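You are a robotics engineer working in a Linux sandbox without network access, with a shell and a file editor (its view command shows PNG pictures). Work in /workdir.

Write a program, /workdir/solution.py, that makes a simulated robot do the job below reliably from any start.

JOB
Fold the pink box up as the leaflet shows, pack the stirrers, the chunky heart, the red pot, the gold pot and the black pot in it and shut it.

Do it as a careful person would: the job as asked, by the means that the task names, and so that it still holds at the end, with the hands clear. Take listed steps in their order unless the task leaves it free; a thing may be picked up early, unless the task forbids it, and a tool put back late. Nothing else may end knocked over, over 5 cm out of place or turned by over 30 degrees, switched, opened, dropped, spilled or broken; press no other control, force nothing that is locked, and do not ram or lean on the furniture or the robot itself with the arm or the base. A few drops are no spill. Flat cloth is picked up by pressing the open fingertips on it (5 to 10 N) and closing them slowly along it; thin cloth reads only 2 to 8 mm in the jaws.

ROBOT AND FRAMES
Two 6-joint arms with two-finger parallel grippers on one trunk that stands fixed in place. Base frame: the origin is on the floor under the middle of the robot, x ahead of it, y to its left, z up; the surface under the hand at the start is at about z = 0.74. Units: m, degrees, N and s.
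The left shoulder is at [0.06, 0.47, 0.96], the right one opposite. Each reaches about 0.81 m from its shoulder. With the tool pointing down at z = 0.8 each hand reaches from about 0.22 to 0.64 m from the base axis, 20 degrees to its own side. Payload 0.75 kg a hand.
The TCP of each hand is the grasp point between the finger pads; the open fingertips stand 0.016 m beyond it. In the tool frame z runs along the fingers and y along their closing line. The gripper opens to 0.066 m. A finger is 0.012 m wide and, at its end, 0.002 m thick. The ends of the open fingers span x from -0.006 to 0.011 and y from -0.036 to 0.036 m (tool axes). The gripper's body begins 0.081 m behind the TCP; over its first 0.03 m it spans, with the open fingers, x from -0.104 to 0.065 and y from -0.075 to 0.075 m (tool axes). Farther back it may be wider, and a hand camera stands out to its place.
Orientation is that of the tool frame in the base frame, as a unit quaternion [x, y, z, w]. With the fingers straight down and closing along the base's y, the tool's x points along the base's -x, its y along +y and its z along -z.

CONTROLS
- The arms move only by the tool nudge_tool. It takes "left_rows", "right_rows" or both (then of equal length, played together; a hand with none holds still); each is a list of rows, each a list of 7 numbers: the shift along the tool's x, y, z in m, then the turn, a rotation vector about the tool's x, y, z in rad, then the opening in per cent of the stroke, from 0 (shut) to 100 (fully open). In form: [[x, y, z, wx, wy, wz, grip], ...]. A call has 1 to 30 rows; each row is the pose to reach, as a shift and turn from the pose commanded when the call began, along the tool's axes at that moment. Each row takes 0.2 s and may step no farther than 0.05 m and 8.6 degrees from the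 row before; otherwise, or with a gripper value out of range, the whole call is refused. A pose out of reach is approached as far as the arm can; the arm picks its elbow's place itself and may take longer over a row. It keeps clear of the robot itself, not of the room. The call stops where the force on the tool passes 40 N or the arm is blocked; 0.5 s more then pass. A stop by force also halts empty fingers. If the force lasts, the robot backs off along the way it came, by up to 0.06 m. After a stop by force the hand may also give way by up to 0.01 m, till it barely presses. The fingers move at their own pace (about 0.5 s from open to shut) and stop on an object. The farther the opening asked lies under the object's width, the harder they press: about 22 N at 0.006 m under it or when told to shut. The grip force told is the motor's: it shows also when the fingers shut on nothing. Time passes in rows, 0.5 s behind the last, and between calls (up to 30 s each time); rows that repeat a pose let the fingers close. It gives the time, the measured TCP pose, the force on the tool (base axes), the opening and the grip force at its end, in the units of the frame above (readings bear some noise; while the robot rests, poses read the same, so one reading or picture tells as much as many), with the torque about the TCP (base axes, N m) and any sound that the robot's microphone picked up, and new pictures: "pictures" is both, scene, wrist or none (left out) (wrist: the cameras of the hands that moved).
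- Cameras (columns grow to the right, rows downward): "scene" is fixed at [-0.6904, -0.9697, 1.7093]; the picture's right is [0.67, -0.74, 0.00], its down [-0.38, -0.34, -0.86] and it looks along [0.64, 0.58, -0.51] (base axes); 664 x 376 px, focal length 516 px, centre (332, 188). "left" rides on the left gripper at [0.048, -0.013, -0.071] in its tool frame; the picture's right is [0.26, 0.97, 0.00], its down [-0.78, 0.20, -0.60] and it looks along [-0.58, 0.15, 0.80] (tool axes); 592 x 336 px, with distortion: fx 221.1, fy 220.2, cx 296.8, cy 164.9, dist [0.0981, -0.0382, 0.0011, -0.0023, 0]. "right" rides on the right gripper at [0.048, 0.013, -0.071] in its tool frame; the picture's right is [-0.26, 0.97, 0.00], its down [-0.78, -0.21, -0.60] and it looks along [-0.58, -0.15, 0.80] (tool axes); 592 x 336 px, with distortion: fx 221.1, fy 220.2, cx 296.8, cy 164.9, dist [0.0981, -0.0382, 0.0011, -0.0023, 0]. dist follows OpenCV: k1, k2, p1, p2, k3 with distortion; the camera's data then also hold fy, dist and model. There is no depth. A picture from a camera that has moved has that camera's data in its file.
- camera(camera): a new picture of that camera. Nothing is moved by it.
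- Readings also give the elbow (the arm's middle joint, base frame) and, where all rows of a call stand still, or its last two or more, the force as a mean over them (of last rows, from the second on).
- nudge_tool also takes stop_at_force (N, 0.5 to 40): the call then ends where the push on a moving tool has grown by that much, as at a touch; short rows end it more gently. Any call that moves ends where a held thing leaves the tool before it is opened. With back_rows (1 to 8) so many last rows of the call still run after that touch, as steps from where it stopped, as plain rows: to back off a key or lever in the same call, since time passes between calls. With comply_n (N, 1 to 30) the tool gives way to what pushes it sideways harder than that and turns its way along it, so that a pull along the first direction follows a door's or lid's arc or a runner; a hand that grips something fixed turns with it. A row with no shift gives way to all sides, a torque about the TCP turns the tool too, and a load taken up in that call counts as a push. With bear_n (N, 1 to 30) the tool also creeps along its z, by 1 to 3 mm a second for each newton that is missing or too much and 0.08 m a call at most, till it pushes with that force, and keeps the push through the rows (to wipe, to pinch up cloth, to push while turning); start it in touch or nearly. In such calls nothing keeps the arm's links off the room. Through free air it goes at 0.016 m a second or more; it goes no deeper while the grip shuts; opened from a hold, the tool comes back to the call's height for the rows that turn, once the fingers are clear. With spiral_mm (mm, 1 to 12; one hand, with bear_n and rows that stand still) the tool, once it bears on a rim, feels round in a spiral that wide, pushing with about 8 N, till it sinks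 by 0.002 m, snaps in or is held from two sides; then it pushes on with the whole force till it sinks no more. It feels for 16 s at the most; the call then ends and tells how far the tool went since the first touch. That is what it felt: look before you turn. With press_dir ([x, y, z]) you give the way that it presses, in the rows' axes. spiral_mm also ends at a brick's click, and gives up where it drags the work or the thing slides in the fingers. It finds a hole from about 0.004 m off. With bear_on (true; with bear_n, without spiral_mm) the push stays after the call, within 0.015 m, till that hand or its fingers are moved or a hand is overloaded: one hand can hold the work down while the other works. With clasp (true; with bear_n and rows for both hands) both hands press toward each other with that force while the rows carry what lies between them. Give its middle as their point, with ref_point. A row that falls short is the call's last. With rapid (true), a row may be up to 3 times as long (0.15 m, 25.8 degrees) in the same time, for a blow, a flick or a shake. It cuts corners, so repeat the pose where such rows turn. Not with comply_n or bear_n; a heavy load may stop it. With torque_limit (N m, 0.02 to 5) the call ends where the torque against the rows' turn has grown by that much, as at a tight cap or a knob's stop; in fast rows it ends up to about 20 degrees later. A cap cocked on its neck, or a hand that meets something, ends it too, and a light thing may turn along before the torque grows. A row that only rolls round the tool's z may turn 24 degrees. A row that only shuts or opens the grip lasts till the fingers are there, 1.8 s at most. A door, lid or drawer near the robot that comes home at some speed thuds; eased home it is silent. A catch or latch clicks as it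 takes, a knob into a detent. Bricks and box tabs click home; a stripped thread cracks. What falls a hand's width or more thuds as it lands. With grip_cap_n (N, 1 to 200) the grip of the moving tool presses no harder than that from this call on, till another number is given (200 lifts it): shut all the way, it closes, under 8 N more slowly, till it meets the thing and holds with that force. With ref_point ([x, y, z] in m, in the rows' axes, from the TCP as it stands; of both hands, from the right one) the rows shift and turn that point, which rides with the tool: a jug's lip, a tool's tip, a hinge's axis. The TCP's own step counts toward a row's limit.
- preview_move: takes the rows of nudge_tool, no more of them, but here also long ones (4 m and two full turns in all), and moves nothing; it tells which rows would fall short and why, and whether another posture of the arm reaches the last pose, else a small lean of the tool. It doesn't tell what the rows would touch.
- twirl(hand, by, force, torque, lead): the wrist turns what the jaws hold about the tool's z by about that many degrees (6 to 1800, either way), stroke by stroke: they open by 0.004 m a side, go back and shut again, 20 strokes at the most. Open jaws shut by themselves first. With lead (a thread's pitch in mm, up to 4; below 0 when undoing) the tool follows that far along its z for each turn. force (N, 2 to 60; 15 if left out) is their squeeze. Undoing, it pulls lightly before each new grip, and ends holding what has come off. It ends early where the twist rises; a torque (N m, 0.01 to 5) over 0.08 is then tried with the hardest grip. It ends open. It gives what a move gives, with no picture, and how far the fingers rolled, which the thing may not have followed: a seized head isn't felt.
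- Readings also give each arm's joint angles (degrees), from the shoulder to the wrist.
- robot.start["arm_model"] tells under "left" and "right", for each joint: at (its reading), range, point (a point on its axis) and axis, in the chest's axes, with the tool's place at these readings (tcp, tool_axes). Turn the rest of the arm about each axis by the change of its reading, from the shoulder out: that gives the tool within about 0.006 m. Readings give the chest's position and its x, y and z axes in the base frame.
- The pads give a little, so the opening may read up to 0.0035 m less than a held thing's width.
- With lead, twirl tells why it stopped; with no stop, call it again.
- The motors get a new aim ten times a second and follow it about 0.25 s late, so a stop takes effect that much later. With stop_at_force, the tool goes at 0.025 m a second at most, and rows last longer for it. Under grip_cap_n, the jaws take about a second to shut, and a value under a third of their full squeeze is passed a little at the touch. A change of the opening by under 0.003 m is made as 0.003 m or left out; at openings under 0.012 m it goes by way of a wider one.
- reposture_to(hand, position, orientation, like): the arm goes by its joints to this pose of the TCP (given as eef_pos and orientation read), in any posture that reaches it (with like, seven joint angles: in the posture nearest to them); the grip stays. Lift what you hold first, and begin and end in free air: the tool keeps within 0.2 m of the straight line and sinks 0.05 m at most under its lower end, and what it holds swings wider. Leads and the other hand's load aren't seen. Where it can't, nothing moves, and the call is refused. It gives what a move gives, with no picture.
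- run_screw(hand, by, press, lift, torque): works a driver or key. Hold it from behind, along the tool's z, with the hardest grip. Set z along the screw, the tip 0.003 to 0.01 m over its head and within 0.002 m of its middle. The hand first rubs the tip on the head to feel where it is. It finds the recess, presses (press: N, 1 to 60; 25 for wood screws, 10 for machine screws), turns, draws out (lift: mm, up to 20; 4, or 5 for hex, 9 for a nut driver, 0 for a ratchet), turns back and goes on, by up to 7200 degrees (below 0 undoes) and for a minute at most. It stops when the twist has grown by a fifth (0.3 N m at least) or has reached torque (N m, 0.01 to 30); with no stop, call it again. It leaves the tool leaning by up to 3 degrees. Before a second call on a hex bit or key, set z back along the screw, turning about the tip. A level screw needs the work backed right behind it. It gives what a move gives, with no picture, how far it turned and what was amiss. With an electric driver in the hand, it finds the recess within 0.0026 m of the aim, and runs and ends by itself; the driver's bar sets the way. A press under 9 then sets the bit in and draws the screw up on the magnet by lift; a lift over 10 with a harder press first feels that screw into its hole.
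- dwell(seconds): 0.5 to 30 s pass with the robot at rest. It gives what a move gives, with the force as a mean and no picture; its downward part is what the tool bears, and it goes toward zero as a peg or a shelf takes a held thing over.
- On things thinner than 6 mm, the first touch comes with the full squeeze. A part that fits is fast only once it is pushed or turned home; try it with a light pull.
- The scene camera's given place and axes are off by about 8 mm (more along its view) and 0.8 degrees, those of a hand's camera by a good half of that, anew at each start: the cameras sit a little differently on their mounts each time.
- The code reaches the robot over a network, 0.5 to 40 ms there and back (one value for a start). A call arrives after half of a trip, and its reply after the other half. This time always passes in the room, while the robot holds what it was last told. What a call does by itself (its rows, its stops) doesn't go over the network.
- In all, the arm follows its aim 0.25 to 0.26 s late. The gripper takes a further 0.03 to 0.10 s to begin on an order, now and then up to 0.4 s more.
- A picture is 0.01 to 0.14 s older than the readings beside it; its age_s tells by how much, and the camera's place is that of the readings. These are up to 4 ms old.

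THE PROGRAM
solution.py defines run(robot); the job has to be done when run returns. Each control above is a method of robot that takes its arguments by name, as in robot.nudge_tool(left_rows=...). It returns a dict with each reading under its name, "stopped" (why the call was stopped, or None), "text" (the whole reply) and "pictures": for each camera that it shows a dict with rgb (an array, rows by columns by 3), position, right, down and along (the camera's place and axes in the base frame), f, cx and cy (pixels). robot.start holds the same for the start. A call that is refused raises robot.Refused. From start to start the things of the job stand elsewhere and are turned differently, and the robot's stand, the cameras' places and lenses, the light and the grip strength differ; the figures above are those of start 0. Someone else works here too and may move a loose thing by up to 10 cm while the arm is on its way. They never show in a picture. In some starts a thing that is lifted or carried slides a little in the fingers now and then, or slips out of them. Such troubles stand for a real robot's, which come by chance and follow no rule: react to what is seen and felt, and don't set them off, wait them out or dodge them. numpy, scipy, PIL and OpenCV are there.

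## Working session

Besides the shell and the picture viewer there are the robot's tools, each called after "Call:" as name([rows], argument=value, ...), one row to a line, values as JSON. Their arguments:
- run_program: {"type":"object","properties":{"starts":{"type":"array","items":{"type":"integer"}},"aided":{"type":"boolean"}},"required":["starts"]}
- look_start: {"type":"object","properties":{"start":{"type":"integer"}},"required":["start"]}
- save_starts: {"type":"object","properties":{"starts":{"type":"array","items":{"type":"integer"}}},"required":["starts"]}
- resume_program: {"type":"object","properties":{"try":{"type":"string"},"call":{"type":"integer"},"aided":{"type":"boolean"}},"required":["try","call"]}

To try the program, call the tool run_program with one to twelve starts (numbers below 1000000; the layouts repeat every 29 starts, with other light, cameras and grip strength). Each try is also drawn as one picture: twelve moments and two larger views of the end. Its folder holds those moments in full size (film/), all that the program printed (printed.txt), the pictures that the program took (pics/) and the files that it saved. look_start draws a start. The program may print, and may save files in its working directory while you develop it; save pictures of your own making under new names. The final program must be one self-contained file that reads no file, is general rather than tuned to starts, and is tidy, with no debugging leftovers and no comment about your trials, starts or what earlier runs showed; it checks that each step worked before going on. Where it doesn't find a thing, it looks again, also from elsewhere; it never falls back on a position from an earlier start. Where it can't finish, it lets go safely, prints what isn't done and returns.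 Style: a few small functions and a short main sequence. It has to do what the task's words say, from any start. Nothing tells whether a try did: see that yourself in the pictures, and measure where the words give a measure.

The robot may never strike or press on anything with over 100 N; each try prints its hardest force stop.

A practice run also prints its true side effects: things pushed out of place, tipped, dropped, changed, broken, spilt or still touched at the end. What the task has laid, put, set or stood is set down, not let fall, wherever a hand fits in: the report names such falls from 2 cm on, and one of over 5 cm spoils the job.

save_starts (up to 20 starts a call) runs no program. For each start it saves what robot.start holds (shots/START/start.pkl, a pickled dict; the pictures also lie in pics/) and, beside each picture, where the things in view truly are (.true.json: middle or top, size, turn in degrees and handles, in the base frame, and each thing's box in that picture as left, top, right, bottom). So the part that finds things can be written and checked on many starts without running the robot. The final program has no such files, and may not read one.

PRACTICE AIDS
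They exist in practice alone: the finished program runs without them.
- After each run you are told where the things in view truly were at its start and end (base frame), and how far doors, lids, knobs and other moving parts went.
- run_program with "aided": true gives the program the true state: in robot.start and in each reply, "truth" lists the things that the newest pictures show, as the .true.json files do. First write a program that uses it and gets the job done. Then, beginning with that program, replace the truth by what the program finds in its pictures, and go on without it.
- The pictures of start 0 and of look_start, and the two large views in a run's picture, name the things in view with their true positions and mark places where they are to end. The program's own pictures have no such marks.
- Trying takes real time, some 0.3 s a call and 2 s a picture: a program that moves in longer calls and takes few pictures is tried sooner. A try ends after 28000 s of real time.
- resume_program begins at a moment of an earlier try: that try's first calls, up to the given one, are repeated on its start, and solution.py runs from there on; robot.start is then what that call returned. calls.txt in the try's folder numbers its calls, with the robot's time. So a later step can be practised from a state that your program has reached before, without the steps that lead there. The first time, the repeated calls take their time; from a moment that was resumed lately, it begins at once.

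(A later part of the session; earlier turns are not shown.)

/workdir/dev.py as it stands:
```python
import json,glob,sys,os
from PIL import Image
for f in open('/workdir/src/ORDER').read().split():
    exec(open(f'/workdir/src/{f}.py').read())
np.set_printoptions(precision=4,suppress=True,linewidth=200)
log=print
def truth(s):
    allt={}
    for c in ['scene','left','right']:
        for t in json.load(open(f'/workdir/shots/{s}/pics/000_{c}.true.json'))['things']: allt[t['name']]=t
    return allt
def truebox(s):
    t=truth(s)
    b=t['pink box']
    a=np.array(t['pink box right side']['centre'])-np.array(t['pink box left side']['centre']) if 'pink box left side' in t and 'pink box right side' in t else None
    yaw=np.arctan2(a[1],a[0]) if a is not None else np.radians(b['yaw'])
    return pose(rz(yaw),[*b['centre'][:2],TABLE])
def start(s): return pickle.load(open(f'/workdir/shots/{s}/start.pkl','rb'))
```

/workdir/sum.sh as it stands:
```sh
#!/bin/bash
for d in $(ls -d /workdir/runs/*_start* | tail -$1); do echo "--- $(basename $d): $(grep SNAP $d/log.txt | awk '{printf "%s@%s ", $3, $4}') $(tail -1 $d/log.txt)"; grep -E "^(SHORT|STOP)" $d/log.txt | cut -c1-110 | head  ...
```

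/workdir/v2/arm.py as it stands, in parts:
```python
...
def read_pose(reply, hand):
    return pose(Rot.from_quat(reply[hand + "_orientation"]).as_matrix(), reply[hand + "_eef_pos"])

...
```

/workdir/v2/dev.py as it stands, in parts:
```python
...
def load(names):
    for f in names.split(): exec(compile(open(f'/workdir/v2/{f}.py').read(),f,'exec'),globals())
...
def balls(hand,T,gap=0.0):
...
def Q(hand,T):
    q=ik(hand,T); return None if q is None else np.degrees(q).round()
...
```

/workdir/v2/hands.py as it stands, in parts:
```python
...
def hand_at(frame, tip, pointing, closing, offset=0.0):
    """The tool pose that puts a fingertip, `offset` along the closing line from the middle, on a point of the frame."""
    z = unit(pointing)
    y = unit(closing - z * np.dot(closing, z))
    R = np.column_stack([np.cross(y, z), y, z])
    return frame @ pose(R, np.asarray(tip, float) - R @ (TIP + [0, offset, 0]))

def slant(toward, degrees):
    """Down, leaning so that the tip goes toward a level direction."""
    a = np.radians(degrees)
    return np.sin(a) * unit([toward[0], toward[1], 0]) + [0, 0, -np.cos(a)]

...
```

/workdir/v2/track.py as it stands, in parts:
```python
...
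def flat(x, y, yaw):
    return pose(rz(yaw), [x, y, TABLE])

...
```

Call:
run_program(starts=[1,6,20,23], aided=true)

```text
start 1: the program ran to its end; ended at 1409 s after 680 calls; force stops 0; side effects: none; picture: runs/068_start1/film.png
truly, at the start (base frame, m): pink box middle [0.335, -0.096, 0.741], turned -162.0 degrees; stirrers middle [0.511, 0.105, 0.748], turned -38.0 degrees; pink box inside top [0.336, -0.098, 0.743], turned -162.0 degrees; chunky heart middle [0.314, 0.184, 0.749], turned 116.0 degrees; red pot middle [0.533, 0.252, 0.755], turned -40.0 degrees; gold pot middle [0.433, 0.301, 0.755], turned 124.0 degrees; black pot middle [0.435, 0.368, 0.755], turned -47.0 degrees; pink box front wall middle [0.301, 0.011, 0.741], turned to -0.0 degrees (shut 90.0, open 0.0); pink box wall top middle [0.292, 0.038, 0.741], turned to -0.0 degrees (shut 90.0, open 0.0); pink box right front ear middle [0.185, -0.026, 0.741], turned to -0.0 degrees (shut 90.0, open 0.0); pink box right side middle [0.219, -0.134, 0.741], turned to 0.0 degrees (shut 90.0, open 0.0); pink box inner wall middle [0.283, 0.065, 0.741], turned to -0.0 degrees (shut 90.0, open 0.0); pink box left front ear middle [0.417, 0.049, 0.741], turned to -0.0 degrees (shut 90.0, open 0.0); pink box left side middle [0.452, -0.058, 0.741], turned to 0.0 degrees (shut 90.0, open 0.0); pink box back wall middle [0.37, -0.203, 0.741], turned to -0.0 degrees (shut 90.0, open 0.0); pink box right back ear middle [0.254, -0.24, 0.741], turned to 0.0 degrees (shut 90.0, open 0.0)
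truly, at the end (base frame, m): pink box back wall middle [0.377, -0.155, 0.767], turned to 87.7 degrees (shut 90.0, open 0.0); pink box lid middle [0.376, -0.074, 0.789], turned to 94.6 degrees (shut 90.0, open 0.0); pink box right lid wing middle [0.285, -0.072, 0.769], turned to 90.3 degrees (shut 90.0, open 0.0); pink box wall top middle [0.376, 0.016, 0.793], turned to 87.6 degrees (shut 90.0, open 0.0); pink box right side middle [0.28, -0.068, 0.767], turned to 89.7 degrees (shut 90.0, open 0.0); pink box front wall middle [0.376, 0.02, 0.767], turned to 89.4 degrees (shut 90.0, open 0.0); pink box inner wall middle [0.376, 0.012, 0.768], turned to 91.6 degrees (shut 90.0, open 0.0); pink box left side middle [0.473, -0.067, 0.767], turned to 89.7 degrees (shut 90.0, open 0.0)
truly, parts that move: pink box front wall turns from 90 (shut) to 0 (open) degrees: -0 at the start, -1.3 to 94.2 on the way, 89.4 at the end; pink box wall top turns from 90 (shut) to 0 (open) degrees: -0 at the start, -0.1 to 92.3 on the way, 87.6 at the end; pink box right front ear turns from 90 (shut) to 0 (open) degrees: -0 at the start, -0 to 147.7 on the way, 89.6 at the end; pink box right side turns from 90 (shut) to 0 (open) degrees: 0 at the start, 0 to 130.3 on the way, 89.7 at the end; pink box inner wall turns from 90 (shut) to 0 (open) degrees: -0 at the start, -0.8 to 121.7 on the way, 91.6 at the end; pink box left front ear turns from 90 (shut) to 0 (open) degrees: -0 at the start, -0.8 to 147 on the way, 89.6 at the end; pink box left side turns from 90 (shut) to 0 (open) degrees: 0 at the start, 0 to 134.5 on the way, 89.7 at the end; pink box back wall turns from 90 (shut) to 0 (open) degrees: -0 at the start, -1 to 90.5 on the way, 87.7 at the end
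ended

start 6: the program ran to its end; ended at 77 s after 40 calls; force stops 0; side effects: kit box is still touched; kit box right side is still touched; picture: runs/068_start6/film.png
truly, at the start (base frame, m): pink box middle [0.418, -0.027, 0.741], turned 179.0 degrees; stirrers middle [0.563, 0.289, 0.748], turned -175.0 degrees; pink box inside top [0.418, -0.029, 0.743], turned 179.0 degrees; chunky heart middle [0.38, 0.311, 0.749], turned -162.0 degrees; red pot middle [0.3, 0.184, 0.755], turned 52.0 degrees; gold pot middle [0.284, 0.333, 0.755], turned -79.0 degrees; black pot middle [0.385, 0.194, 0.755], turned 39.0 degrees; pink box right side middle [0.296, -0.025, 0.741], turned to 0.0 degrees (shut 90.0, open 0.0); pink box right front ear middle [0.299, 0.088, 0.741], turned to -0.0 degrees (shut 90.0, open 0.0); pink box right back ear middle [0.294, -0.136, 0.741], turned to 0.0 degrees (shut 90.0, open 0.0); pink box front wall middle [0.421, 0.085, 0.741], turned to -0.0 degrees (shut 90.0, open 0.0); pink box wall top middle [0.421, 0.114, 0.741], turned to -0.0 degrees (shut 90.0, open 0.0); pink box inner wall middle [0.422, 0.142, 0.741], turned to -0.0 degrees (shut 90.0, open 0.0); pink box back wall middle [0.416, -0.139, 0.741], turned to -0.0 degrees (shut 90.0, open 0.0); pink box right lid wing middle [0.302, -0.247, 0.741], turned to 0.0 degrees (shut 90.0, open 0.0); pink box left side middle [0.54, -0.03, 0.741], turned to 0.0 degrees (shut 90.0, open 0.0)
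truly, at the end (base frame, m): pink box middle [0.422, -0.024, 0.741], turned 178.0 degrees; pink box inside top [0.422, -0.026, 0.743], turned 178.0 degrees; chunky heart middle [0.38, 0.311, 0.749], turned -162.0 degrees; red pot middle [0.3, 0.184, 0.755], turned 52.0 degrees; gold pot middle [0.284, 0.333, 0.755], turned -79.0 degrees; black pot middle [0.385, 0.194, 0.755], turned 39.0 degrees; pink box right side middle [0.305, -0.021, 0.758], turned to 40.1 degrees (shut 90.0, open 0.0); pink box right front ear middle [0.309, 0.092, 0.758], turned to -0.0 degrees (shut 90.0, open 0.0); pink box right back ear middle [0.302, -0.133, 0.758], turned to 0.1 degrees (shut 90.0, open 0.0); pink box front wall middle [0.425, 0.088, 0.742], turned to 0.1 degrees (shut 90.0, open 0.0); pink box back wall middle [0.418, -0.136, 0.742], turned to 0.1 degrees (shut 90.0, open 0.0); pink box wall top middle [0.426, 0.117, 0.742], turned to -0.0 degrees (shut 90.0, open 0.0); pink box inner wall middle [0.426, 0.145, 0.742], turned to -0.0 degrees (shut 90.0, open 0.0); pink box right lid wing middle [0.303, -0.243, 0.742], turned to 0.1 degrees (shut 90.0, open 0.0); pink box left side middle [0.544, -0.028, 0.742], turned to -0.0 degrees (shut 90.0, open 0.0); pink box lid middle [0.415, -0.243, 0.742], turned to -0.1 degrees (shut 90.0, open 0.0)
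truly, parts that move: pink box right side turns from 90 (shut) to 0 (open) degrees: 0 at the start, 0 to 40.1 on the way, 40.1 at the end; pink box right front ear turns from 90 (shut) to 0 (open) degrees: -0 at the start, -0 to -0 on the way, -0 at the end; pink box right back ear turns from 90 (shut) to 0 (open) degrees: 0 at the start, 0 to 0.1 on the way, 0.1 at the end; pink box front wall turns from 90 (shut) to 0 (open) degrees: -0 at the start, -0 to 0.1 on the way, 0.1 at the end; pink box wall top turns from 90 (shut) to 0 (open) degrees: -0 at the start, -0 to -0 on the way, -0 at the end; pink box inner wall turns from 90 (shut) to 0 (open) degrees: -0 at the start, -0 to -0 on the way, -0 at the end; pink box back wall turns from 90 (shut) to 0 (open) degrees: -0 at the start, -0 to 0.1 on the way, 0.1 at the end; pink box right lid wing turns from 90 (shut) to 0 (open) degrees: 0 at the start, 0 to 0.1 on the way, 0.1 at the end
^^^^^^
  File "solution.py", line 200, in commands
    raise Trouble(f"the {self.hand} arm does not reach {T[:3, 3].round(3)}")
<run_path>.Trouble: the right arm does not reach [ 0.326 -0.021  0.775]

start 20: the program ran to its end; ended at 897 s after 455 calls; force stops 2, the hardest at 40 N; side effects: none; picture: runs/068_start20/film.png
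truly, at the start (base frame, m): pink box middle [0.382, -0.135, 0.741], turned 173.0 degrees; stirrers middle [0.476, 0.175, 0.748], turned -93.0 degrees; pink box inside top [0.382, -0.137, 0.743], turned 173.0 degrees; chunky heart middle [0.579, 0.203, 0.749], turned -89.0 degrees; red pot middle [0.386, 0.18, 0.755], turned -136.0 degrees; gold pot middle [0.303, 0.199, 0.755], turned -81.0 degrees; black pot middle [0.461, 0.333, 0.755], turned 150.0 degrees; pink box right front ear middle [0.276, -0.008, 0.741], turned to -0.0 degrees (shut 90.0, open 0.0); pink box right side middle [0.261, -0.12, 0.741], turned to 0.0 degrees (shut 90.0, open 0.0); pink box front wall middle [0.397, -0.024, 0.741], turned to -0.0 degrees (shut 90.0, open 0.0); pink box wall top middle [0.4, 0.005, 0.741], turned to -0.0 degrees (shut 90.0, open 0.0); pink box inner wall middle [0.404, 0.033, 0.741], turned to -0.0 degrees (shut 90.0, open 0.0); pink box right back ear middle [0.247, -0.23, 0.741], turned to 0.0 degrees (shut 90.0, open 0.0); pink box back wall middle [0.368, -0.246, 0.741], turned to -0.0 degrees (shut 90.0, open 0.0); pink box left front ear middle [0.518, -0.039, 0.741], turned to -0.0 degrees (shut 90.0, open 0.0); pink box left side middle [0.504, -0.15, 0.741], turned to 0.0 degrees (shut 90.0, open 0.0)
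truly, at the end (base frame, m): pink box middle [0.379, -0.084, 0.741], turned -177.0 degrees; stirrers middle [0.476, 0.175, 0.748], turned -93.0 degrees; pink box inside top [0.379, -0.086, 0.743], turned -177.0 degrees; chunky heart middle [0.579, 0.203, 0.749], turned -89.0 degrees; red pot middle [0.386, 0.18, 0.755], turned -136.0 degrees; gold pot middle [0.303, 0.199, 0.755], turned -81.0 degrees; black pot middle [0.461, 0.333, 0.755], turned 150.0 degrees; pink box right front ear middle [0.3, -0.003, 0.773], turned to 85.3 degrees (shut 90.0, open 0.0); pink box inner wall middle [0.374, 0.011, 0.798], turned to 72.0 degrees (shut 90.0, open 0.0); pink box wall top middle [0.372, 0.034, 0.785], turned to 33.8 degrees (shut 90.0, open 0.0); pink box right side middle [0.276, -0.09, 0.766], turned to 76.5 degrees (shut 90.0, open 0.0); pink box front wall middle [0.373, 0.018, 0.762], turned to 52.0 degrees (shut 90.0, open 0.0); pink box left front ear middle [0.446, 0.004, 0.772], turned to 87.0 degrees (shut 90.0, open 0.0); pink box right back ear middle [0.308, -0.173, 0.773], turned to 86.8 degrees (shut 90.0, open 0.0); pink box left side middle [0.479, -0.079, 0.767], turned to 80.2 degrees (shut 90.0, open 0.0); pink box left back ear middle [0.456, -0.166, 0.771], turned to 84.6 degrees (shut 90.0, open 0.0)
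truly, parts that move: pink box right front ear turns from 90 (shut) to 0 (open) degrees: -0 at the start, -0.5 to 147.4 on the way, 85.3 at the end; pink box right side turns from 90 (shut) to 0 (open) degrees: 0 at the start, 0 to 127.8 on the way, 76.5 at the end; pink box front wall turns from 90 (shut) to 0 (open) degrees: -0 at the start, -1.8 to 90.9 on the way, 52 at the end; pink box wall top turns from 90 (shut) to 0 (open) degrees: -0 at the start, -0.1 to 60 on the way, 33.8 at the end; pink box inner wall turns from 90 (shut) to 0 (open) degrees: -0 at the start, -0.9 to 122.2 on the way, 72 at the end; pink box right back ear turns from 90 (shut) to 0 (open) degrees: 0 at the start, 0 to 148.2 on the way, 86.8 at the end; pink box back wall turns from 90 (shut) to 0 (open) degrees: -0 at the start, -2 to 0.6 on the way, -1.2 at the end; pink box left front ear turns from 90 (shut) to 0 (open) degrees: -0 at the start, -1.3 to 146.9 on the way, 87 at the end
tep(rig, box)
    ~~~~^^^^^^^^^^
  File "solution.py", line 983, in roll_inner
    raise Trouble("the inner wall's tabs do not click home")
<run_path>.Trouble: the inner wall's tabs do not click home

start 23: the program ran to its end; ended at 58 s after 30 calls; force stops 0; side effects: none; picture: runs/068_start23/film.png
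truly, at the start (base frame, m): pink box middle [0.323, -0.031, 0.741], turned -162.0 degrees; stirrers middle [0.295, 0.382, 0.748], turned 143.0 degrees; pink box inside top [0.323, -0.033, 0.743], turned -162.0 degrees; chunky heart middle [0.417, 0.205, 0.749], turned 7.0 degrees; red pot middle [0.348, 0.23, 0.755], turned 169.0 degrees; gold pot middle [0.281, 0.216, 0.755], turned 59.0 degrees; black pot middle [0.509, 0.165, 0.755], turned 74.0 degrees; pink box front wall middle [0.288, 0.076, 0.741], turned to -0.0 degrees (shut 90.0, open 0.0); pink box wall top middle [0.279, 0.103, 0.741], turned to -0.0 degrees (shut 90.0, open 0.0); pink box right side middle [0.207, -0.069, 0.741], turned to 0.0 degrees (shut 90.0, open 0.0); pink box inner wall middle [0.271, 0.13, 0.741], turned to -0.0 degrees (shut 90.0, open 0.0); pink box left side middle [0.439, 0.007, 0.741], turned to 0.0 degrees (shut 90.0, open 0.0); pink box left front ear middle [0.404, 0.114, 0.741], turned to -0.0 degrees (shut 90.0, open 0.0); pink box back wall middle [0.358, -0.138, 0.741], turned to -0.0 degrees (shut 90.0, open 0.0); pink box right back ear middle [0.241, -0.175, 0.741], turned to 0.0 degrees (shut 90.0, open 0.0); pink box left back ear middle [0.473, -0.1, 0.741], turned to 0.0 degrees (shut 90.0, open 0.0)
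truly, at the end (base frame, m): pink box middle [0.323, -0.031, 0.741], turned -162.0 degrees; stirrers middle [0.295, 0.382, 0.748], turned 143.0 degrees; pink box inside top [0.323, -0.033, 0.743], turned -162.0 degrees; chunky heart middle [0.417, 0.205, 0.749], turned 7.0 degrees; red pot middle [0.348, 0.23, 0.755], turned 169.0 degrees; gold pot middle [0.281, 0.216, 0.755], turned 59.0 degrees; black pot middle [0.509, 0.165, 0.755], turned 74.0 degrees; pink box back wall middle [0.358, -0.138, 0.741], turned to -0.0 degrees (shut 90.0, open 0.0); pink box lid middle [0.391, -0.24, 0.741], turned to 0.0 degrees (shut 90.0, open 0.0); pink box left back ear middle [0.473, -0.1, 0.741], turned to 0.0 degrees (shut 90.0, open 0.0); pink box left lid wing middle [0.498, -0.208, 0.741], turned to 0.0 degrees (shut 90.0, open 0.0); pink box right back ear middle [0.241, -0.175, 0.741], turned to 0.0 degrees (shut 90.0, open 0.0); pink box left side middle [0.439, 0.007, 0.741], turned to 0.0 degrees (shut 90.0, open 0.0); pink box right lid wing middle [0.285, -0.277, 0.741], turned to 0.0 degrees (shut 90.0, open 0.0); pink box lid flap middle [0.422, -0.337, 0.741], turned to 0.0 degrees (shut 90.0, open 0.0); pink box right side middle [0.207, -0.069, 0.741], turned to 0.0 degrees (shut 90.0, open 0.0)
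truly, parts that move: pink box front wall turns from 90 (shut) to 0 (open) degrees: -0 at the start, -0 to -0 on the way, -0 at the end; pink box wall top turns from 90 (shut) to 0 (open) degrees: -0 at the start, -0 to -0 on the way, -0 at the end; pink box right side turns from 90 (shut) to 0 (open) degrees: 0 at the start, 0 to 0 on the way, 0 at the end; pink box inner wall turns from 90 (shut) to 0 (open) degrees: -0 at the start, -0 to -0 on the way, -0 at the end; pink box left side turns from 90 (shut) to 0 (open) degrees: 0 at the start, 0 to 0 on the way, 0 at the end; pink box left front ear turns from 90 (shut) to 0 (open) degrees: -0 at the start, -0 to -0 on the way, -0 at the end; pink box back wall turns from 90 (shut) to 0 (open) degrees: -0 at the start, -0 to -0 on the way, -0 at the end; pink box right back ear turns from 90 (shut) to 0 (open) degrees: 0 at the start, 0 to 0 on the way, 0 at the end
~~~~~^^^
  File "solution.py", line 189, in way_to
    raise Trouble(f"the {self.hand} arm does not reach {T[:3, 3].round(3)}")
<run_path>.Trouble: the right arm does not reach [ 0.447 -0.021  0.832]
```

```bash
cd /workdir; ./sum.sh 4
```

```text
--- 068_start1: raise_sides@28 fold_ears@155 raise_front@219 roll_inner@254 crease_lid@310 raise_back@505 pack@524 shut@634 end@680  real 621 cpu 86
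SHORT 102 ["right hand out of reach, approached as far as the arm can: row 1 (row 1: the arm would meet the ro
STOP 127 stopped in row 3 (right hand): the held thing left the tool; the commanded pose is now the
STOP 278 stopped in row 17 (left hand): the held thing left the tool; the commanded pose is now the
--- 068_start20: raise_sides@28 fold_ears@179 raise_front@244 roll_inner@279  real 391 cpu 34
STOP 72 stopped in row 2 (right hand): the force on the tool passed its limit at 40 N (the reading
STOP 302 stopped in row 17 (left hand): the held thing left the tool; the commanded pose is now the
SHORT 308 ['right hand out of reach, approached as far as the arm can: row 26 (row 26: the arm would meet the 
SHORT 310 ['right hand out of reach, approached as far as the arm can: row 1 (row 1: the arm would meet the ot
<run_path>.Trouble: the inner wall's tabs do not click home
--- 068_start23: raise_sides@28  real 35 cpu 11
<run_path>.Trouble: the right arm does not reach [ 0.447 -0.021  0.832]
--- 068_start6: raise_sides@28  real 43 cpu 11
<run_path>.Trouble: the right arm does not reach [ 0.326 -0.021  0.775]
```

```bash
cd /workdir && sed -n '/SNAP raise_sides/,/SNAP crease_lid/p' runs/068_start1/log.txt | grep -v seat | cut -c1-175
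```

```text
== SNAP raise_sides 28
[30] #0r 0.81 [336 -98 198] [ 0 -2  0] LS:0/0
[40]    stroke 36 0.1 LS=11 
[45] #1r 0.81 [334 -98 197] [ 1 -2  0] LS:12/11
[57]    stroke 44 3.7 LS=65 
[62] #2r 0.81 [ 331 -100  197] [ 0 -2  0] LS:36/36
[69]    over 113 0.0 LS=111 
[74] #3r 0.82 [ 328 -102  197] [ 0 -2  0] LS:64/64
[81]    over 127 0.0 LS=134 
[86] #4r 0.82 [ 327 -103  197] [ 1 -2  0] LS:80/80
[88] #5r 0.82 [ 327 -103  197] [ 1 -2  0] 
[96] #6r 0.83 [ 382 -198  179] [ 0 -2  0] 
[98] #7r 0.86 [ 381 -198  179] [-1 -2  0] RS:1/0
SHORT 102 ["right hand out of reach, approached as far as the arm can: row 1 (row 1: the arm would meet the robot's body; short by 0.005 m and 1.0 degrees)"]
[110]    stroke 44 3.8 RS=52 
[116] #8r 0.87 [ 383 -196  179] [-1 -2  0] RS:27/27
STOP 127 stopped in row 3 (right hand): the held thing left the tool; the commanded pose is now the
[127]    stroke 44 0.5 RS=92 
[133] #9r 0.87 [ 398 -194  179] [-1 -1  0] RS:46/46
[140]    over 127 0.0 RS=128 
[145] #10r 0.88 [ 405 -192  178] [-1 -2  0] RS:76/76
[147] #11r 0.88 [ 405 -192  178] [-1 -2  0] 
[155] #12r 0.88 [ 361 -201  180] [ 0 -2  0] 
== SNAP fold_ears 155
[157] #13r 0.87 [ 361 -201  179] [ 0 -2  0] 
[173] #14r 0.88 [ 363 -203  180] [ 0 -2  0] LBE:86/86
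[185] #15r 0.87 [ 365 -202  181] [ 0 -2  0] LFE:86/87
[189] #16r 0.87 [ 365 -202  181] [ 0 -2  0] 
[204] #17r 0.82 [ 363 -203  180] [ 1 -2  0] RFE:90/87
[216] #18r 0.81 [ 361 -202  180] [ 0 -2  0] RBE:87/88
== SNAP raise_front 219
[221] #19r 0.85 [ 357 -202  180] [-4 -2  0] WT:1/-0
[232]    stroke 36 5.3 IW=14 WT=27 
[237] #20r 0.86 [ 358 -205  181] [-4 -2  0] WT:13/10
[243] #21l 0.89 [ 358 -204  181] [-5 -2  0] 
[245]    under [-0.0016 -0.1886  0.0032]  
[248]    front held FW=94 LFE=116 RFE=106 
[254] #22r 0.83 [ 360 -204  180] [-4 -1  0] FW:54/53
== SNAP roll_inner 254
[256] #23r 0.81 [ 363 -205  180] [-1 -2  0] 
[264] #24r 0.83 [377 -75 180] [-1 -1  0] 
[271] #25l 0.74 [375 -75 180] [-3 -1  0] RS:87/86
[273]    roll (-14, 94) [-16.  94.] 0.0598 0.0 [-7.2  9.5  1.1] FW=75 WT=13 
[274]    roll (33, 76) [32. 80.] 0.0598 0.0 [-9.9 13.6  5.4] FW=91 IW=14 LFE=97 RFE=103 WT=36 
[275]    roll (34, 50) [33. 49.] 0.0458 2.2 [-0.7  1.5  9.3] FW=88 IW=81 LFE=89 RFE=89 WT=29 
[276]    roll (33, 33) [35. 39.] 0.0419 2.5 [-3.2  4.4 12.3] FW=90 IW=95 LFE=92 LS=83 
[277]    roll (33, 33) [35. 34.] 0.0422 3.4 [ 4.  -4.7 13.1] IW=101 
STOP 278 stopped in row 17 (left hand): the held thing left the tool; the commanded pose is now the
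[278]    roll (15, 13) [19. 12.] 0.0186 1.8 [-1.5  1.2  0.8] IW=121 LS=87 WT=46 
[280]    pinched 0.0083 [-0.0294 -0.08    0.018 ] WT=59 t2
[289]    press 12 [ 0.0752 -0.0836  0.0595] [ 1.5  4.3 16.1]  t6
[290]    press 22 [ 0.0752 -0.0825  0.0595] [-0.4 -2.5 22.1]  t6
[291]    press 30 [ 0.0755 -0.0816  0.0584] [ 2.8  3.5 30.5] IW=113 WT=67 t6
[292]    loose 0.0109 9.7 IW=106 
[293]    loose 0.0115 2.1  
[297]    press 12 [ 0.0741 -0.0835  0.058 ] [ 3.1  4.6 15.4] IW=112 
[298]    press 22 [ 0.0743 -0.0831  0.0577] [ 3.7  6.  23.7]  
[299]    press 33 [ 0.0746 -0.0826  0.0571] [ 5.6 10.5 29. ] WT=70 
HEARD 300 click, click
[300]    loose 0.0086 27.1 IW=96 RS=89 WT=84 
[301]    loose 0.0106 0.1 IW=90 WT=90 
[302]    free [ 4.4  7.5 30.2]  
[310] #26r 0.65 [383 -76 181] [-2  0  0] LS:83/90 RS:78/90 RFE:83/90 WT:96/91 FW:89/89 IW:93/88
== SNAP crease_lid 310
```

```bash
cd /workdir && sed -n '/SNAP raise_sides/,$p' runs/068_start20/log.txt | grep -v seat | cut -c1-175 | head -95
```

```text
== SNAP raise_sides 28
[30] #0r 0.82 [ 381 -131  174] [-1  4  1] RS:1/0
[37]    stroke 12 0.0  
[42] #1r 0.82 [ 382 -130  173] [-2  3  1] RS:1/0
[54]    stroke 44 3.9 RS=50 
[59] #2r 0.82 [ 387 -129  173] [-1  4  1] RS:26/26
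[71]    stroke 44 4.3 RS=78 
STOP 72 stopped in row 2 (right hand): the force on the tool passed its limit at 40 N (the reading
[77] #3r 0.82 [ 400 -127  172] [-2  4  1] RS:38/38
[84]    over 116 0.1 RS=110 
[89] #4r 0.84 [ 407 -127  171] [-2  4  1] RS:64/64
[96]    over 127 0.0 RS=128 
[101] #5r 0.85 [ 413 -124  171] [-2  4  1] RS:76/76
[103] #6r 0.84 [ 413 -123  171] [-2  4  1] 
[111] #7r 0.84 [ 346 -199  180] [-1  3  1] 
[113] #8r 0.85 [ 346 -199  180] [0 3 1] LS:0/0
[123]    stroke 36 0.0 LS=14 
[128] #9r 0.85 [ 347 -198  179] [-1  4  1] LS:14/14
[140]    stroke 44 4.7 LS=65 
[145] #10r 0.85 [ 345 -199  178] [-1  3  1] LS:35/35
[152]    over 112 0.0 LS=108 
[157] #11r 0.87 [ 344 -199  178] [0 3 1] LS:62/63
[164]    over 127 0.0 LS=135 
[169] #12r 0.86 [ 344 -199  178] [2 3 1] LS:80/80
[171] #13r 0.87 [ 344 -199  178] [2 3 1] 
[179] #14r 0.87 [ 360 -201  180] [2 3 1] 
== SNAP fold_ears 179
[181] #15r 0.87 [ 359 -200  180] [1 4 1] 
[197] #16r 0.88 [ 360 -202  180] [-1  3  1] LBE:85/86
[209] #17r 0.87 [ 364 -201  181] [-1  3  1] LFE:87/87
[213] #18r 0.89 [ 365 -200  181] [0 3 1] 
[228] #19r 0.83 [ 363 -201  180] [1 3 1] RFE:86/87
[240] #20r 0.82 [ 359 -201  180] [-1  4  1] RBE:87/88
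== SNAP raise_front 244
[246] #21r 0.86 [ 356 -202  180] [-4  3  1] WT:1/-0
[257]    stroke 36 4.6 IW=15 WT=28 
[262] #22r 0.86 [ 357 -204  180] [-3  3  0] WT:12/11
[268] #23l 0.86 [ 361 -202  180] [1 4 1] 
[270]    under [-0.0009 -0.1879  0.0035]  
[273]    front held FW=91 LFE=93 RFE=93 
[279] #24r 0.82 [ 358 -203  181] [-2  3  1] FW:52/51
== SNAP roll_inner 279
[281] #25r 0.88 [ 359 -203  181] [-1  3  1] 
[289] #26r 0.87 [377 -73 180] [-3  3  1] 
[296] #27l 0.80 [378 -73 180] [-1  2  1] RS:88/86
[298]    roll (-14, 94) [-16.  95.] 0.06 0.0 [-9.2 10.4  0.7] FW=75 IW=3 WT=16 
[299]    roll (33, 76) [31. 80.] 0.0597 0.1 [-11.   12.5   4.4] FW=91 IW=12 LFE=97 RFE=95 WT=41 
[300]    roll (34, 50) [32. 45.] 0.0453 2.4 [-4.6  4.5  6.9] FW=87 IW=76 LFE=89 LS=83 RFE=89 
[301]    roll (33, 33) [32. 30.] 0.0405 1.4 [-7.1  6.9  9.1] IW=97 
STOP 302 stopped in row 17 (left hand): the held thing left the tool; the commanded pose is now the
[302]    roll (15, 13) [15. 10.] 0.0165 5.5 [ 10.2 -14.2   1.2] FW=90 IW=122 LS=88 WT=47 
[304]    pinched 0.0081 [-0.0306 -0.0819  0.015 ] WT=59 t2
SHORT 308 ['right hand out of reach, approached as far as the arm can: row 26 (row 26: the arm would meet the other arm; short by 0.004 m and 5.0 degrees)']
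SHORT 310 ['right hand out of reach, approached as far as the arm can: row 1 (row 1: the arm would meet the other arm; short by 0.014 m and 7.0 degrees)']
SHORT 311 ['right hand out of reach, approached as far as the arm can: row 1 (row 1: the arm would meet the other arm; short by 0.013 m and 3.0 degrees)']
SHORT 312 ['right hand out of reach, approached as far as the arm can: row 1 (row 1: the arm would meet the other arm; short by 0.011 m and 7.0 degrees)']
[312]    press 12 [ 0.0818 -0.0567  0.1054] [-3.7 -9.3  2.3]  t3
SHORT 313 ['right hand out of reach, approached as far as the arm can: row 1 (row 1: the arm would meet the other arm; short by 0.017 m and 7.0 degrees)']
[313]    press 22 [ 0.0818 -0.0568  0.1054] [-3.9 -8.   0.8]  t3
[314]    press 30 [ 0.0772 -0.0659  0.0353] [-0.4 -7.5 14.3] IW=120 t6
[315]    loose 0.0102 4.7  t6
[316]    loose 0.0123 3.5 WT=55 t6
[320]    press 12 [ 0.0789 -0.0859  0.0551] [1.6 4.3 6.5] WT=60 t6
[321]    press 22 [ 0.0797 -0.085   0.0546] [-0.1 -1.5 14.8]  t6
[322]    press 33 [ 0.0797 -0.0846  0.0544] [ 2.6  2.8 24.2]  t6
[323]    loose 0.009 8.4  t6
[324]    loose 0.012 3.1 WT=54 t5
[328]    press 12 [ 0.0799 -0.0851  0.053 ] [0.6 1.4 3.4] WT=60 t6
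[329]    press 22 [ 0.081  -0.0835  0.0501] [ 2.5  6.4 10.5]  t6
[330]    press 36 [ 0.0811 -0.0825  0.0497] [ 2.9  5.8 22.6]  t6
STOP 331 stopped in row 2 (right hand): the force on the tool passed its limit at 40 N (the reading
[331]    loose 0.0132 6.2 WT=56 t2
[332]    loose 0.012 5.9  t2
[341] #28r 0.88 [384 -79 183] [-4  3  1] RS:77/76 LS:80/80 WT:41/34 FW:51/52 IW:65/71
[343] #29r 0.83 [386 -79 183] [-2  4  1] WT:41/34
[351] #30r 0.82 [377 -74 180] [-3  3  1] WT:41/34
[358] #31l 0.64 [378 -74 180] [0 2 1] RS:88/86 WT:41/34
[360]    roll (44, 72) [40. 73.] 0.0591 0.8 [-9.8 12.5  3.9] FW=79 IW=67 LFE=92 
[361]    roll (34, 50) [33. 49.] 0.0468 3.7 [-5.4  6.8  8.8] FW=76 IW=83 LS=87 RFE=91 
STOP 362 stopped in row 6 (left hand): the held thing left the tool; the commanded pose is now the 
[362]    roll (33, 33) [30. 24.] 0.0399 0.4 [-0.6 -0.6  0.3] FW=87 IW=102 WT=41 
[363]    roll (15, 13) [16. 21.] 0.0171 2.6 [-12.7  18.4   1.5] FW=90 IW=118 WT=48 t1
[365]    pinched 0.0081 [-0.0339 -0.0812  0.0211] WT=59 t1
SHORT 369 ['right hand out of reach, approached as far as the arm can: row 25 (row 25: the arm would meet the other arm; short by 0.004 m and 5.0 degrees)']
SHORT 371 ['right hand out of reach, approached as far as the arm can: row 1 (row 1: the arm would meet the other arm; short by 0.014 m and 7.0 degrees)']
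SHORT 372 ['right hand out of reach, approached as far as the arm can: row 1 (row 1: the arm would meet the other arm; short by 0.012 m and 3.0 degrees)']
SHORT 373 ['right hand out of reach, approached as far as the arm can: row 1 (row 1: the arm would meet the other arm; short by 0.011 m and 7.0 degrees)']
[373]    press 12 [ 0.0821 -0.0529  0.1054] [-3.7 -7.   1.1]  t1
SHORT 374 ['right hand out of reach, approached as far as the arm can: row 1 (row 1: the arm would meet the other arm; short by 0.017 m and 7.0 degrees)']
[374]    press 22 [ 0.0821 -0.053   0.1054] [-2.3 -5.8  0.9]  t1
[375]    press 30 [ 0.0755 -0.063   0.0328] [ 0.1 -5.4 10.9]  t2
[376]    loose 0.0093 9.2  t2
[377]    loose 0.0117 4.4 WT=54 t2
[381]    press 12 [ 0.0773 -0.084   0.0538] [1.2 1.7 5.1] WT=59 t2
[382]    press 22 [ 0.079  -0.0837  0.0534] [ 0.6  1.4 13.4]  t2
```

```bash
cd /workdir && cat >> v2/dev.py <<'E'
def hist(run):
    run=str(run); return pickle.load(open(glob.glob(f'/workdir/runs/{run.replace("s","_start") if "s" in run else run+"_start*"}/hist.pkl')[0],'rb'))
def rdir(run): return glob.glob(f'/workdir/runs/{run.replace("s","_start") if "s" in run else run+"_start*"}')[0]
def shots(run): return pickle.load(open(rdir(run)+'/shots.pkl','rb'))
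def state(run,name):
    sys.modules['<run_path>']=sys.modules['__main__']
    return pickle.load(open(rdir(run)+f'/state_{name}.pkl','rb'))
E
cat > tmp/k1.py <<'E'
exec(open('v2/dev.py').read())
def clear2(TL,TR,gl=0.0,gr=0.0):
    a,b=balls('left',TL,gl),balls('right',TR,gr)
    if a is None or b is None: return None
    D=np.linalg.norm(a[:,None,:3]-b[None,:,:3],axis=2)-a[:,None,3]-b[None,:,3]; i,j=np.unravel_index(D.argmin(),D.shape)
    return round(1e3*D.min()),int(i),int(j)
for run,ks in (('068s20',(308,310,312,314,320,322)),('068s1',(284,286,289,291))):
    for k,c,r in hist(run):
        if k in ks: print(run,k,clear2(read_pose(r,'left'),read_pose(r,'right'),r['left_finger_gap'],0))
F=flat(0.376,-0.075,np.pi)
for xl in (-0.03,-0.05):
  L=hand_at(F,[xl,-0.083,0.013],-Z,-Y)
  print(xl,Q('left',L))
  for x in (0.075,):
    for ly,lx in ((15,22),(25,22),(25,12),(30,0),(0,25)):
        for nm,cl in (('X',X),('-X',-X),('Y',Y),('-Y',-Y),('X+Y',X+Y),('X-Y',X-Y),('-X+Y',Y-X),('-X-Y',-X-Y)):
            Ts=[hand_at(F,[x,-0.082,h],slant(-Y,ly)+slant(-X,lx)+Z,cl) for h in (0.08,0.055,0.03)]
            cs=[clear2(L,T) for T in Ts]; B=balls('right',Ts[-1]); 
            plat=np.min(np.hypot(np.maximum(B[:,0]-0.17,0),np.maximum(B[:,2]-0.833,0))-B[:,3])
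            if min(c[0] for c in cs)>22 or nm=='X' and ly==15: print('  ',x,ly,lx,nm,cs,round(plat*1e3),Q('right',Ts[1]))
E
python3 tmp/k1.py
```

```text
068s20 308 (15, 27, 20)
068s20 310 (15, 27, 20)
068s20 312 (15, 27, 20)
068s20 314 (20, 22, 12)
068s20 320 (25, 22, 5)
068s20 322 (25, 22, 5)
068s1 284 (22, 29, 20)
068s1 286 (31, 22, 1)
068s1 289 (34, 22, 4)
068s1 291 (34, 22, 4)
-0.03 [53. 61. 45. -0. 74. 53.]
   0.075 15 22 X [(27, 22, 2), (28, 22, 4), (26, 22, 12)] 21 [ 69.  34.  94. -29.  32.   4.]
   0.075 15 22 -X [(27, 22, 8), (28, 22, 10), (29, 22, 17)] 19 [  69.   34.   96.  -30.   31. -175.]
   0.075 15 22 X+Y [(29, 22, 2), (30, 22, 4), (31, 22, 5)] 11 [ 70.  34.  94. -29.  32. -44.]
   0.075 15 22 -X+Y [(30, 22, 8), (34, 22, 10), (23, 22, 22)] 2 [  69.   34.   96.  -30.   31. -131.]
   0.075 15 22 -X-Y [(29, 22, 8), (30, 22, 10), (31, 22, 11)] 38 [ 69.  34.  95. -29.  31. 135.]
   0.075 25 22 X [(28, 22, 2), (31, 22, 4), (35, 22, 5)] 18 [ 68.  31. 103. -40.  17.  18.]
   0.075 25 22 -X [(28, 22, 8), (31, 22, 10), (35, 22, 11)] 17 [  67.   31.  105.  -42.   16. -159.]
   0.075 25 22 X+Y [(30, 22, 2), (32, 22, 4), (34, 22, 5)] 13 [ 68.  31. 103. -41.  17. -30.]
   0.075 25 22 X-Y [(25, 27, 20), (33, 27, 20), (25, 22, 20)] 41 [ 67.  31. 103. -39.  17.  57.]
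   0.075 25 22 -X+Y [(31, 22, 8), (37, 22, 9), (26, 22, 22)] 6 [  68.   31.  105.  -43.   16. -119.]
   0.075 25 22 -X-Y [(30, 22, 8), (32, 22, 10), (34, 22, 11)] 36 [ 67.  31. 104. -41.  16. 149.]
   0.075 0 25 X [(28, 22, 2), (28, 22, 4), (26, 22, 12)] 15 [ 73.  42.  78. -29.  55.  -1.]
   0.075 0 25 -X [(28, 22, 8), (28, 22, 10), (26, 22, 17)] 15 [ 72.  41.  81. -30.  54. 179.]
   0.075 0 25 X+Y [(31, 22, 2), (33, 22, 4), (31, 22, 22)] -2 [ 73.  42.  79. -30.  55. -49.]
   0.075 0 25 -X+Y [(31, 22, 8), (33, 22, 10), (30, 22, 22)] -2 [  73.   41.   81.  -30.   54. -133.]
   0.075 0 25 -X-Y [(31, 22, 8), (33, 22, 10), (34, 22, 21)] 34 [ 72.  41.  80. -30.  55. 131.]
-0.05 [51. 66. 36. -0. 78. 51.]
   0.075 15 22 X [(47, 30, 20), (47, 22, 4), (41, 22, 12)] 21 [ 69.  34.  94. -29.  32.   4.]
   0.075 15 22 -X [(47, 22, 8), (47, 22, 10), (43, 22, 17)] 19 [  69.   34.   96.  -30.   31. -175.]
   0.075 15 22 Y [(54, 22, 1), (43, 22, 22), (33, 22, 22)] -12 [ 70.  34.  95. -30.  32. -90.]
   0.075 15 22 -Y [(31, 27, 21), (38, 27, 21), (25, 22, 21)] 27 [ 69.  34.  94. -29.  32.  88.]
   0.075 15 22 X+Y [(49, 22, 2), (50, 22, 4), (51, 22, 5)] 11 [ 70.  34.  94. -29.  32. -44.]
   0.075 15 22 X-Y [(23, 28, 20), (33, 28, 20), (36, 22, 20)] 39 [ 69.  34.  94. -29.  32.  47.]
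   0.075 15 22 -X+Y [(50, 22, 8), (52, 22, 22), (42, 22, 22)] 2 [  69.   34.   96.  -30.   31. -131.]
   0.075 15 22 -X-Y [(49, 22, 8), (50, 22, 10), (50, 22, 17)] 38 [ 69.  34.  95. -29.  31. 135.]
   0.075 25 22 X [(48, 22, 2), (50, 22, 4), (49, 22, 12)] 18 [ 68.  31. 103. -40.  17.  18.]
   0.075 25 22 -X [(48, 22, 8), (50, 22, 10), (52, 22, 17)] 17 [  67.   31.  105.  -42.   16. -159.]
   0.075 25 22 Y [(54, 22, 1), (47, 22, 22), (38, 22, 22)] -14 [ 68.  31. 104. -42.  16. -79.]
   0.075 25 22 -Y [(44, 27, 21), (46, 24, 21), (31, 22, 21)] 26 [ 67.  31. 103. -39.  16.  97.]
   0.075 25 22 X+Y [(49, 22, 2), (51, 22, 4), (54, 22, 5)] 13 [ 68.  31. 103. -41.  17. -30.]
   0.075 25 22 X-Y [(38, 28, 20), (46, 28, 20), (39, 22, 20)] 41 [ 67.  31. 103. -39.  17.  57.]
   0.075 25 22 -X+Y [(50, 22, 8), (54, 22, 22), (45, 22, 22)] 6 [  68.   31.  105.  -43.   16. -119.]
   0.075 25 22 -X-Y [(49, 22, 8), (51, 22, 10), (51, 22, 17)] 36 [ 67.  31. 104. -41.  16. 149.]
   0.075 25 12 X [(40, 29, 20), (39, 22, 5), (30, 22, 12)] 39 [ 63.  32.  99.   1.  21. -25.]
   0.075 25 12 -X [(41, 22, 9), (39, 22, 11), (34, 22, 17)] 38 [ 63.  31. 101.   1.  20. 154.]
   0.075 25 12 X+Y [(43, 22, 3), (41, 22, 4), (35, 22, 12)] 39 [ 64.  32.  99.   0.  21. -69.]
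   0.075 25 12 -X+Y [(45, 22, 9), (38, 22, 22), (27, 22, 22)] 21 [  63.   31.  101.    1.   20. -165.]
   0.075 25 12 -X-Y [(43, 22, 9), (41, 22, 10), (31, 22, 17)] 51 [ 63.  32. 100.   2.  20. 108.]
   0.075 0 25 X [(48, 31, 20), (48, 22, 4), (43, 22, 12)] 15 [ 73.  42.  78. -29.  55.  -1.]
   0.075 0 25 -X [(48, 22, 8), (48, 22, 10), (43, 22, 17)] 15 [ 72.  41.  81. -30.  54. 179.]
   0.075 0 25 Y [(55, 22, 1), (45, 22, 22), (34, 22, 22)] -15 [ 73.  41.  80. -30.  55. -90.]
   0.075 0 25 X+Y [(48, 30, 12), (53, 22, 3), (49, 22, 22)] -2 [ 73.  42.  79. -30.  55. -49.]
   0.075 0 25 -X+Y [(51, 22, 8), (53, 22, 9), (48, 22, 22)] -2 [  73.   41.   81.  -30.   54. -133.]
   0.075 0 25 -X-Y [(44, 29, 17), (53, 22, 9), (46, 22, 21)] 34 [ 72.  41.  80. -30.  55. 131.]
```

```bash
cd /workdir; ls; wc -l v2/*.py; cat b2.sh; cat v2/MORE; cat v2/steps.py
```

```text
__pycache__
b2.sh
base_torque.py
build.sh
clear.py
dev.py
fit0.py
fit1.py
fit2.py
fit3.py
fit4.py
fit5.py
fit6.py
fit7.py
hist.py
last.sh
mont.py
old
pics
runs
shots
solution.py
src
start0
sum.sh
tmp
v2
  199 v2/arm.py
   70 v2/base.py
   35 v2/box.py
   89 v2/calib.py
   25 v2/cam.py
   69 v2/dev.py
   99 v2/devrun.py
  302 v2/fold.py
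   30 v2/hands.py
  116 v2/model.py
  119 v2/pack.py
   85 v2/shut.py
    3 v2/steps.py
   57 v2/things.py
  153 v2/track.py
 1451 total
#!/bin/bash
# usage: b2.sh [until-step|-] [RUN step]
cd /workdir
{ for f in base cam arm model hands track calib box fold $(cat v2/MORE 2>/dev/null) devrun steps; do cat v2/$f.py; done; echo "UNTIL='$1'"; if [ -n "$2" ]; then echo "RESUME='$(ls -d /workdir/runs/$2_start*)/state_$3.pkl'"; grep "SNAP $3" runs/$2_start*/log.txt >&2; else echo "RESUME=None"; fi; } > solution.py
python3 -m py_compile solution.py
things pack shut

def end(rig, box): pass
STEPS = [raise_sides, fold_ears, raise_front, roll_inner, crease_lid, raise_back, pack, shut, end]
```

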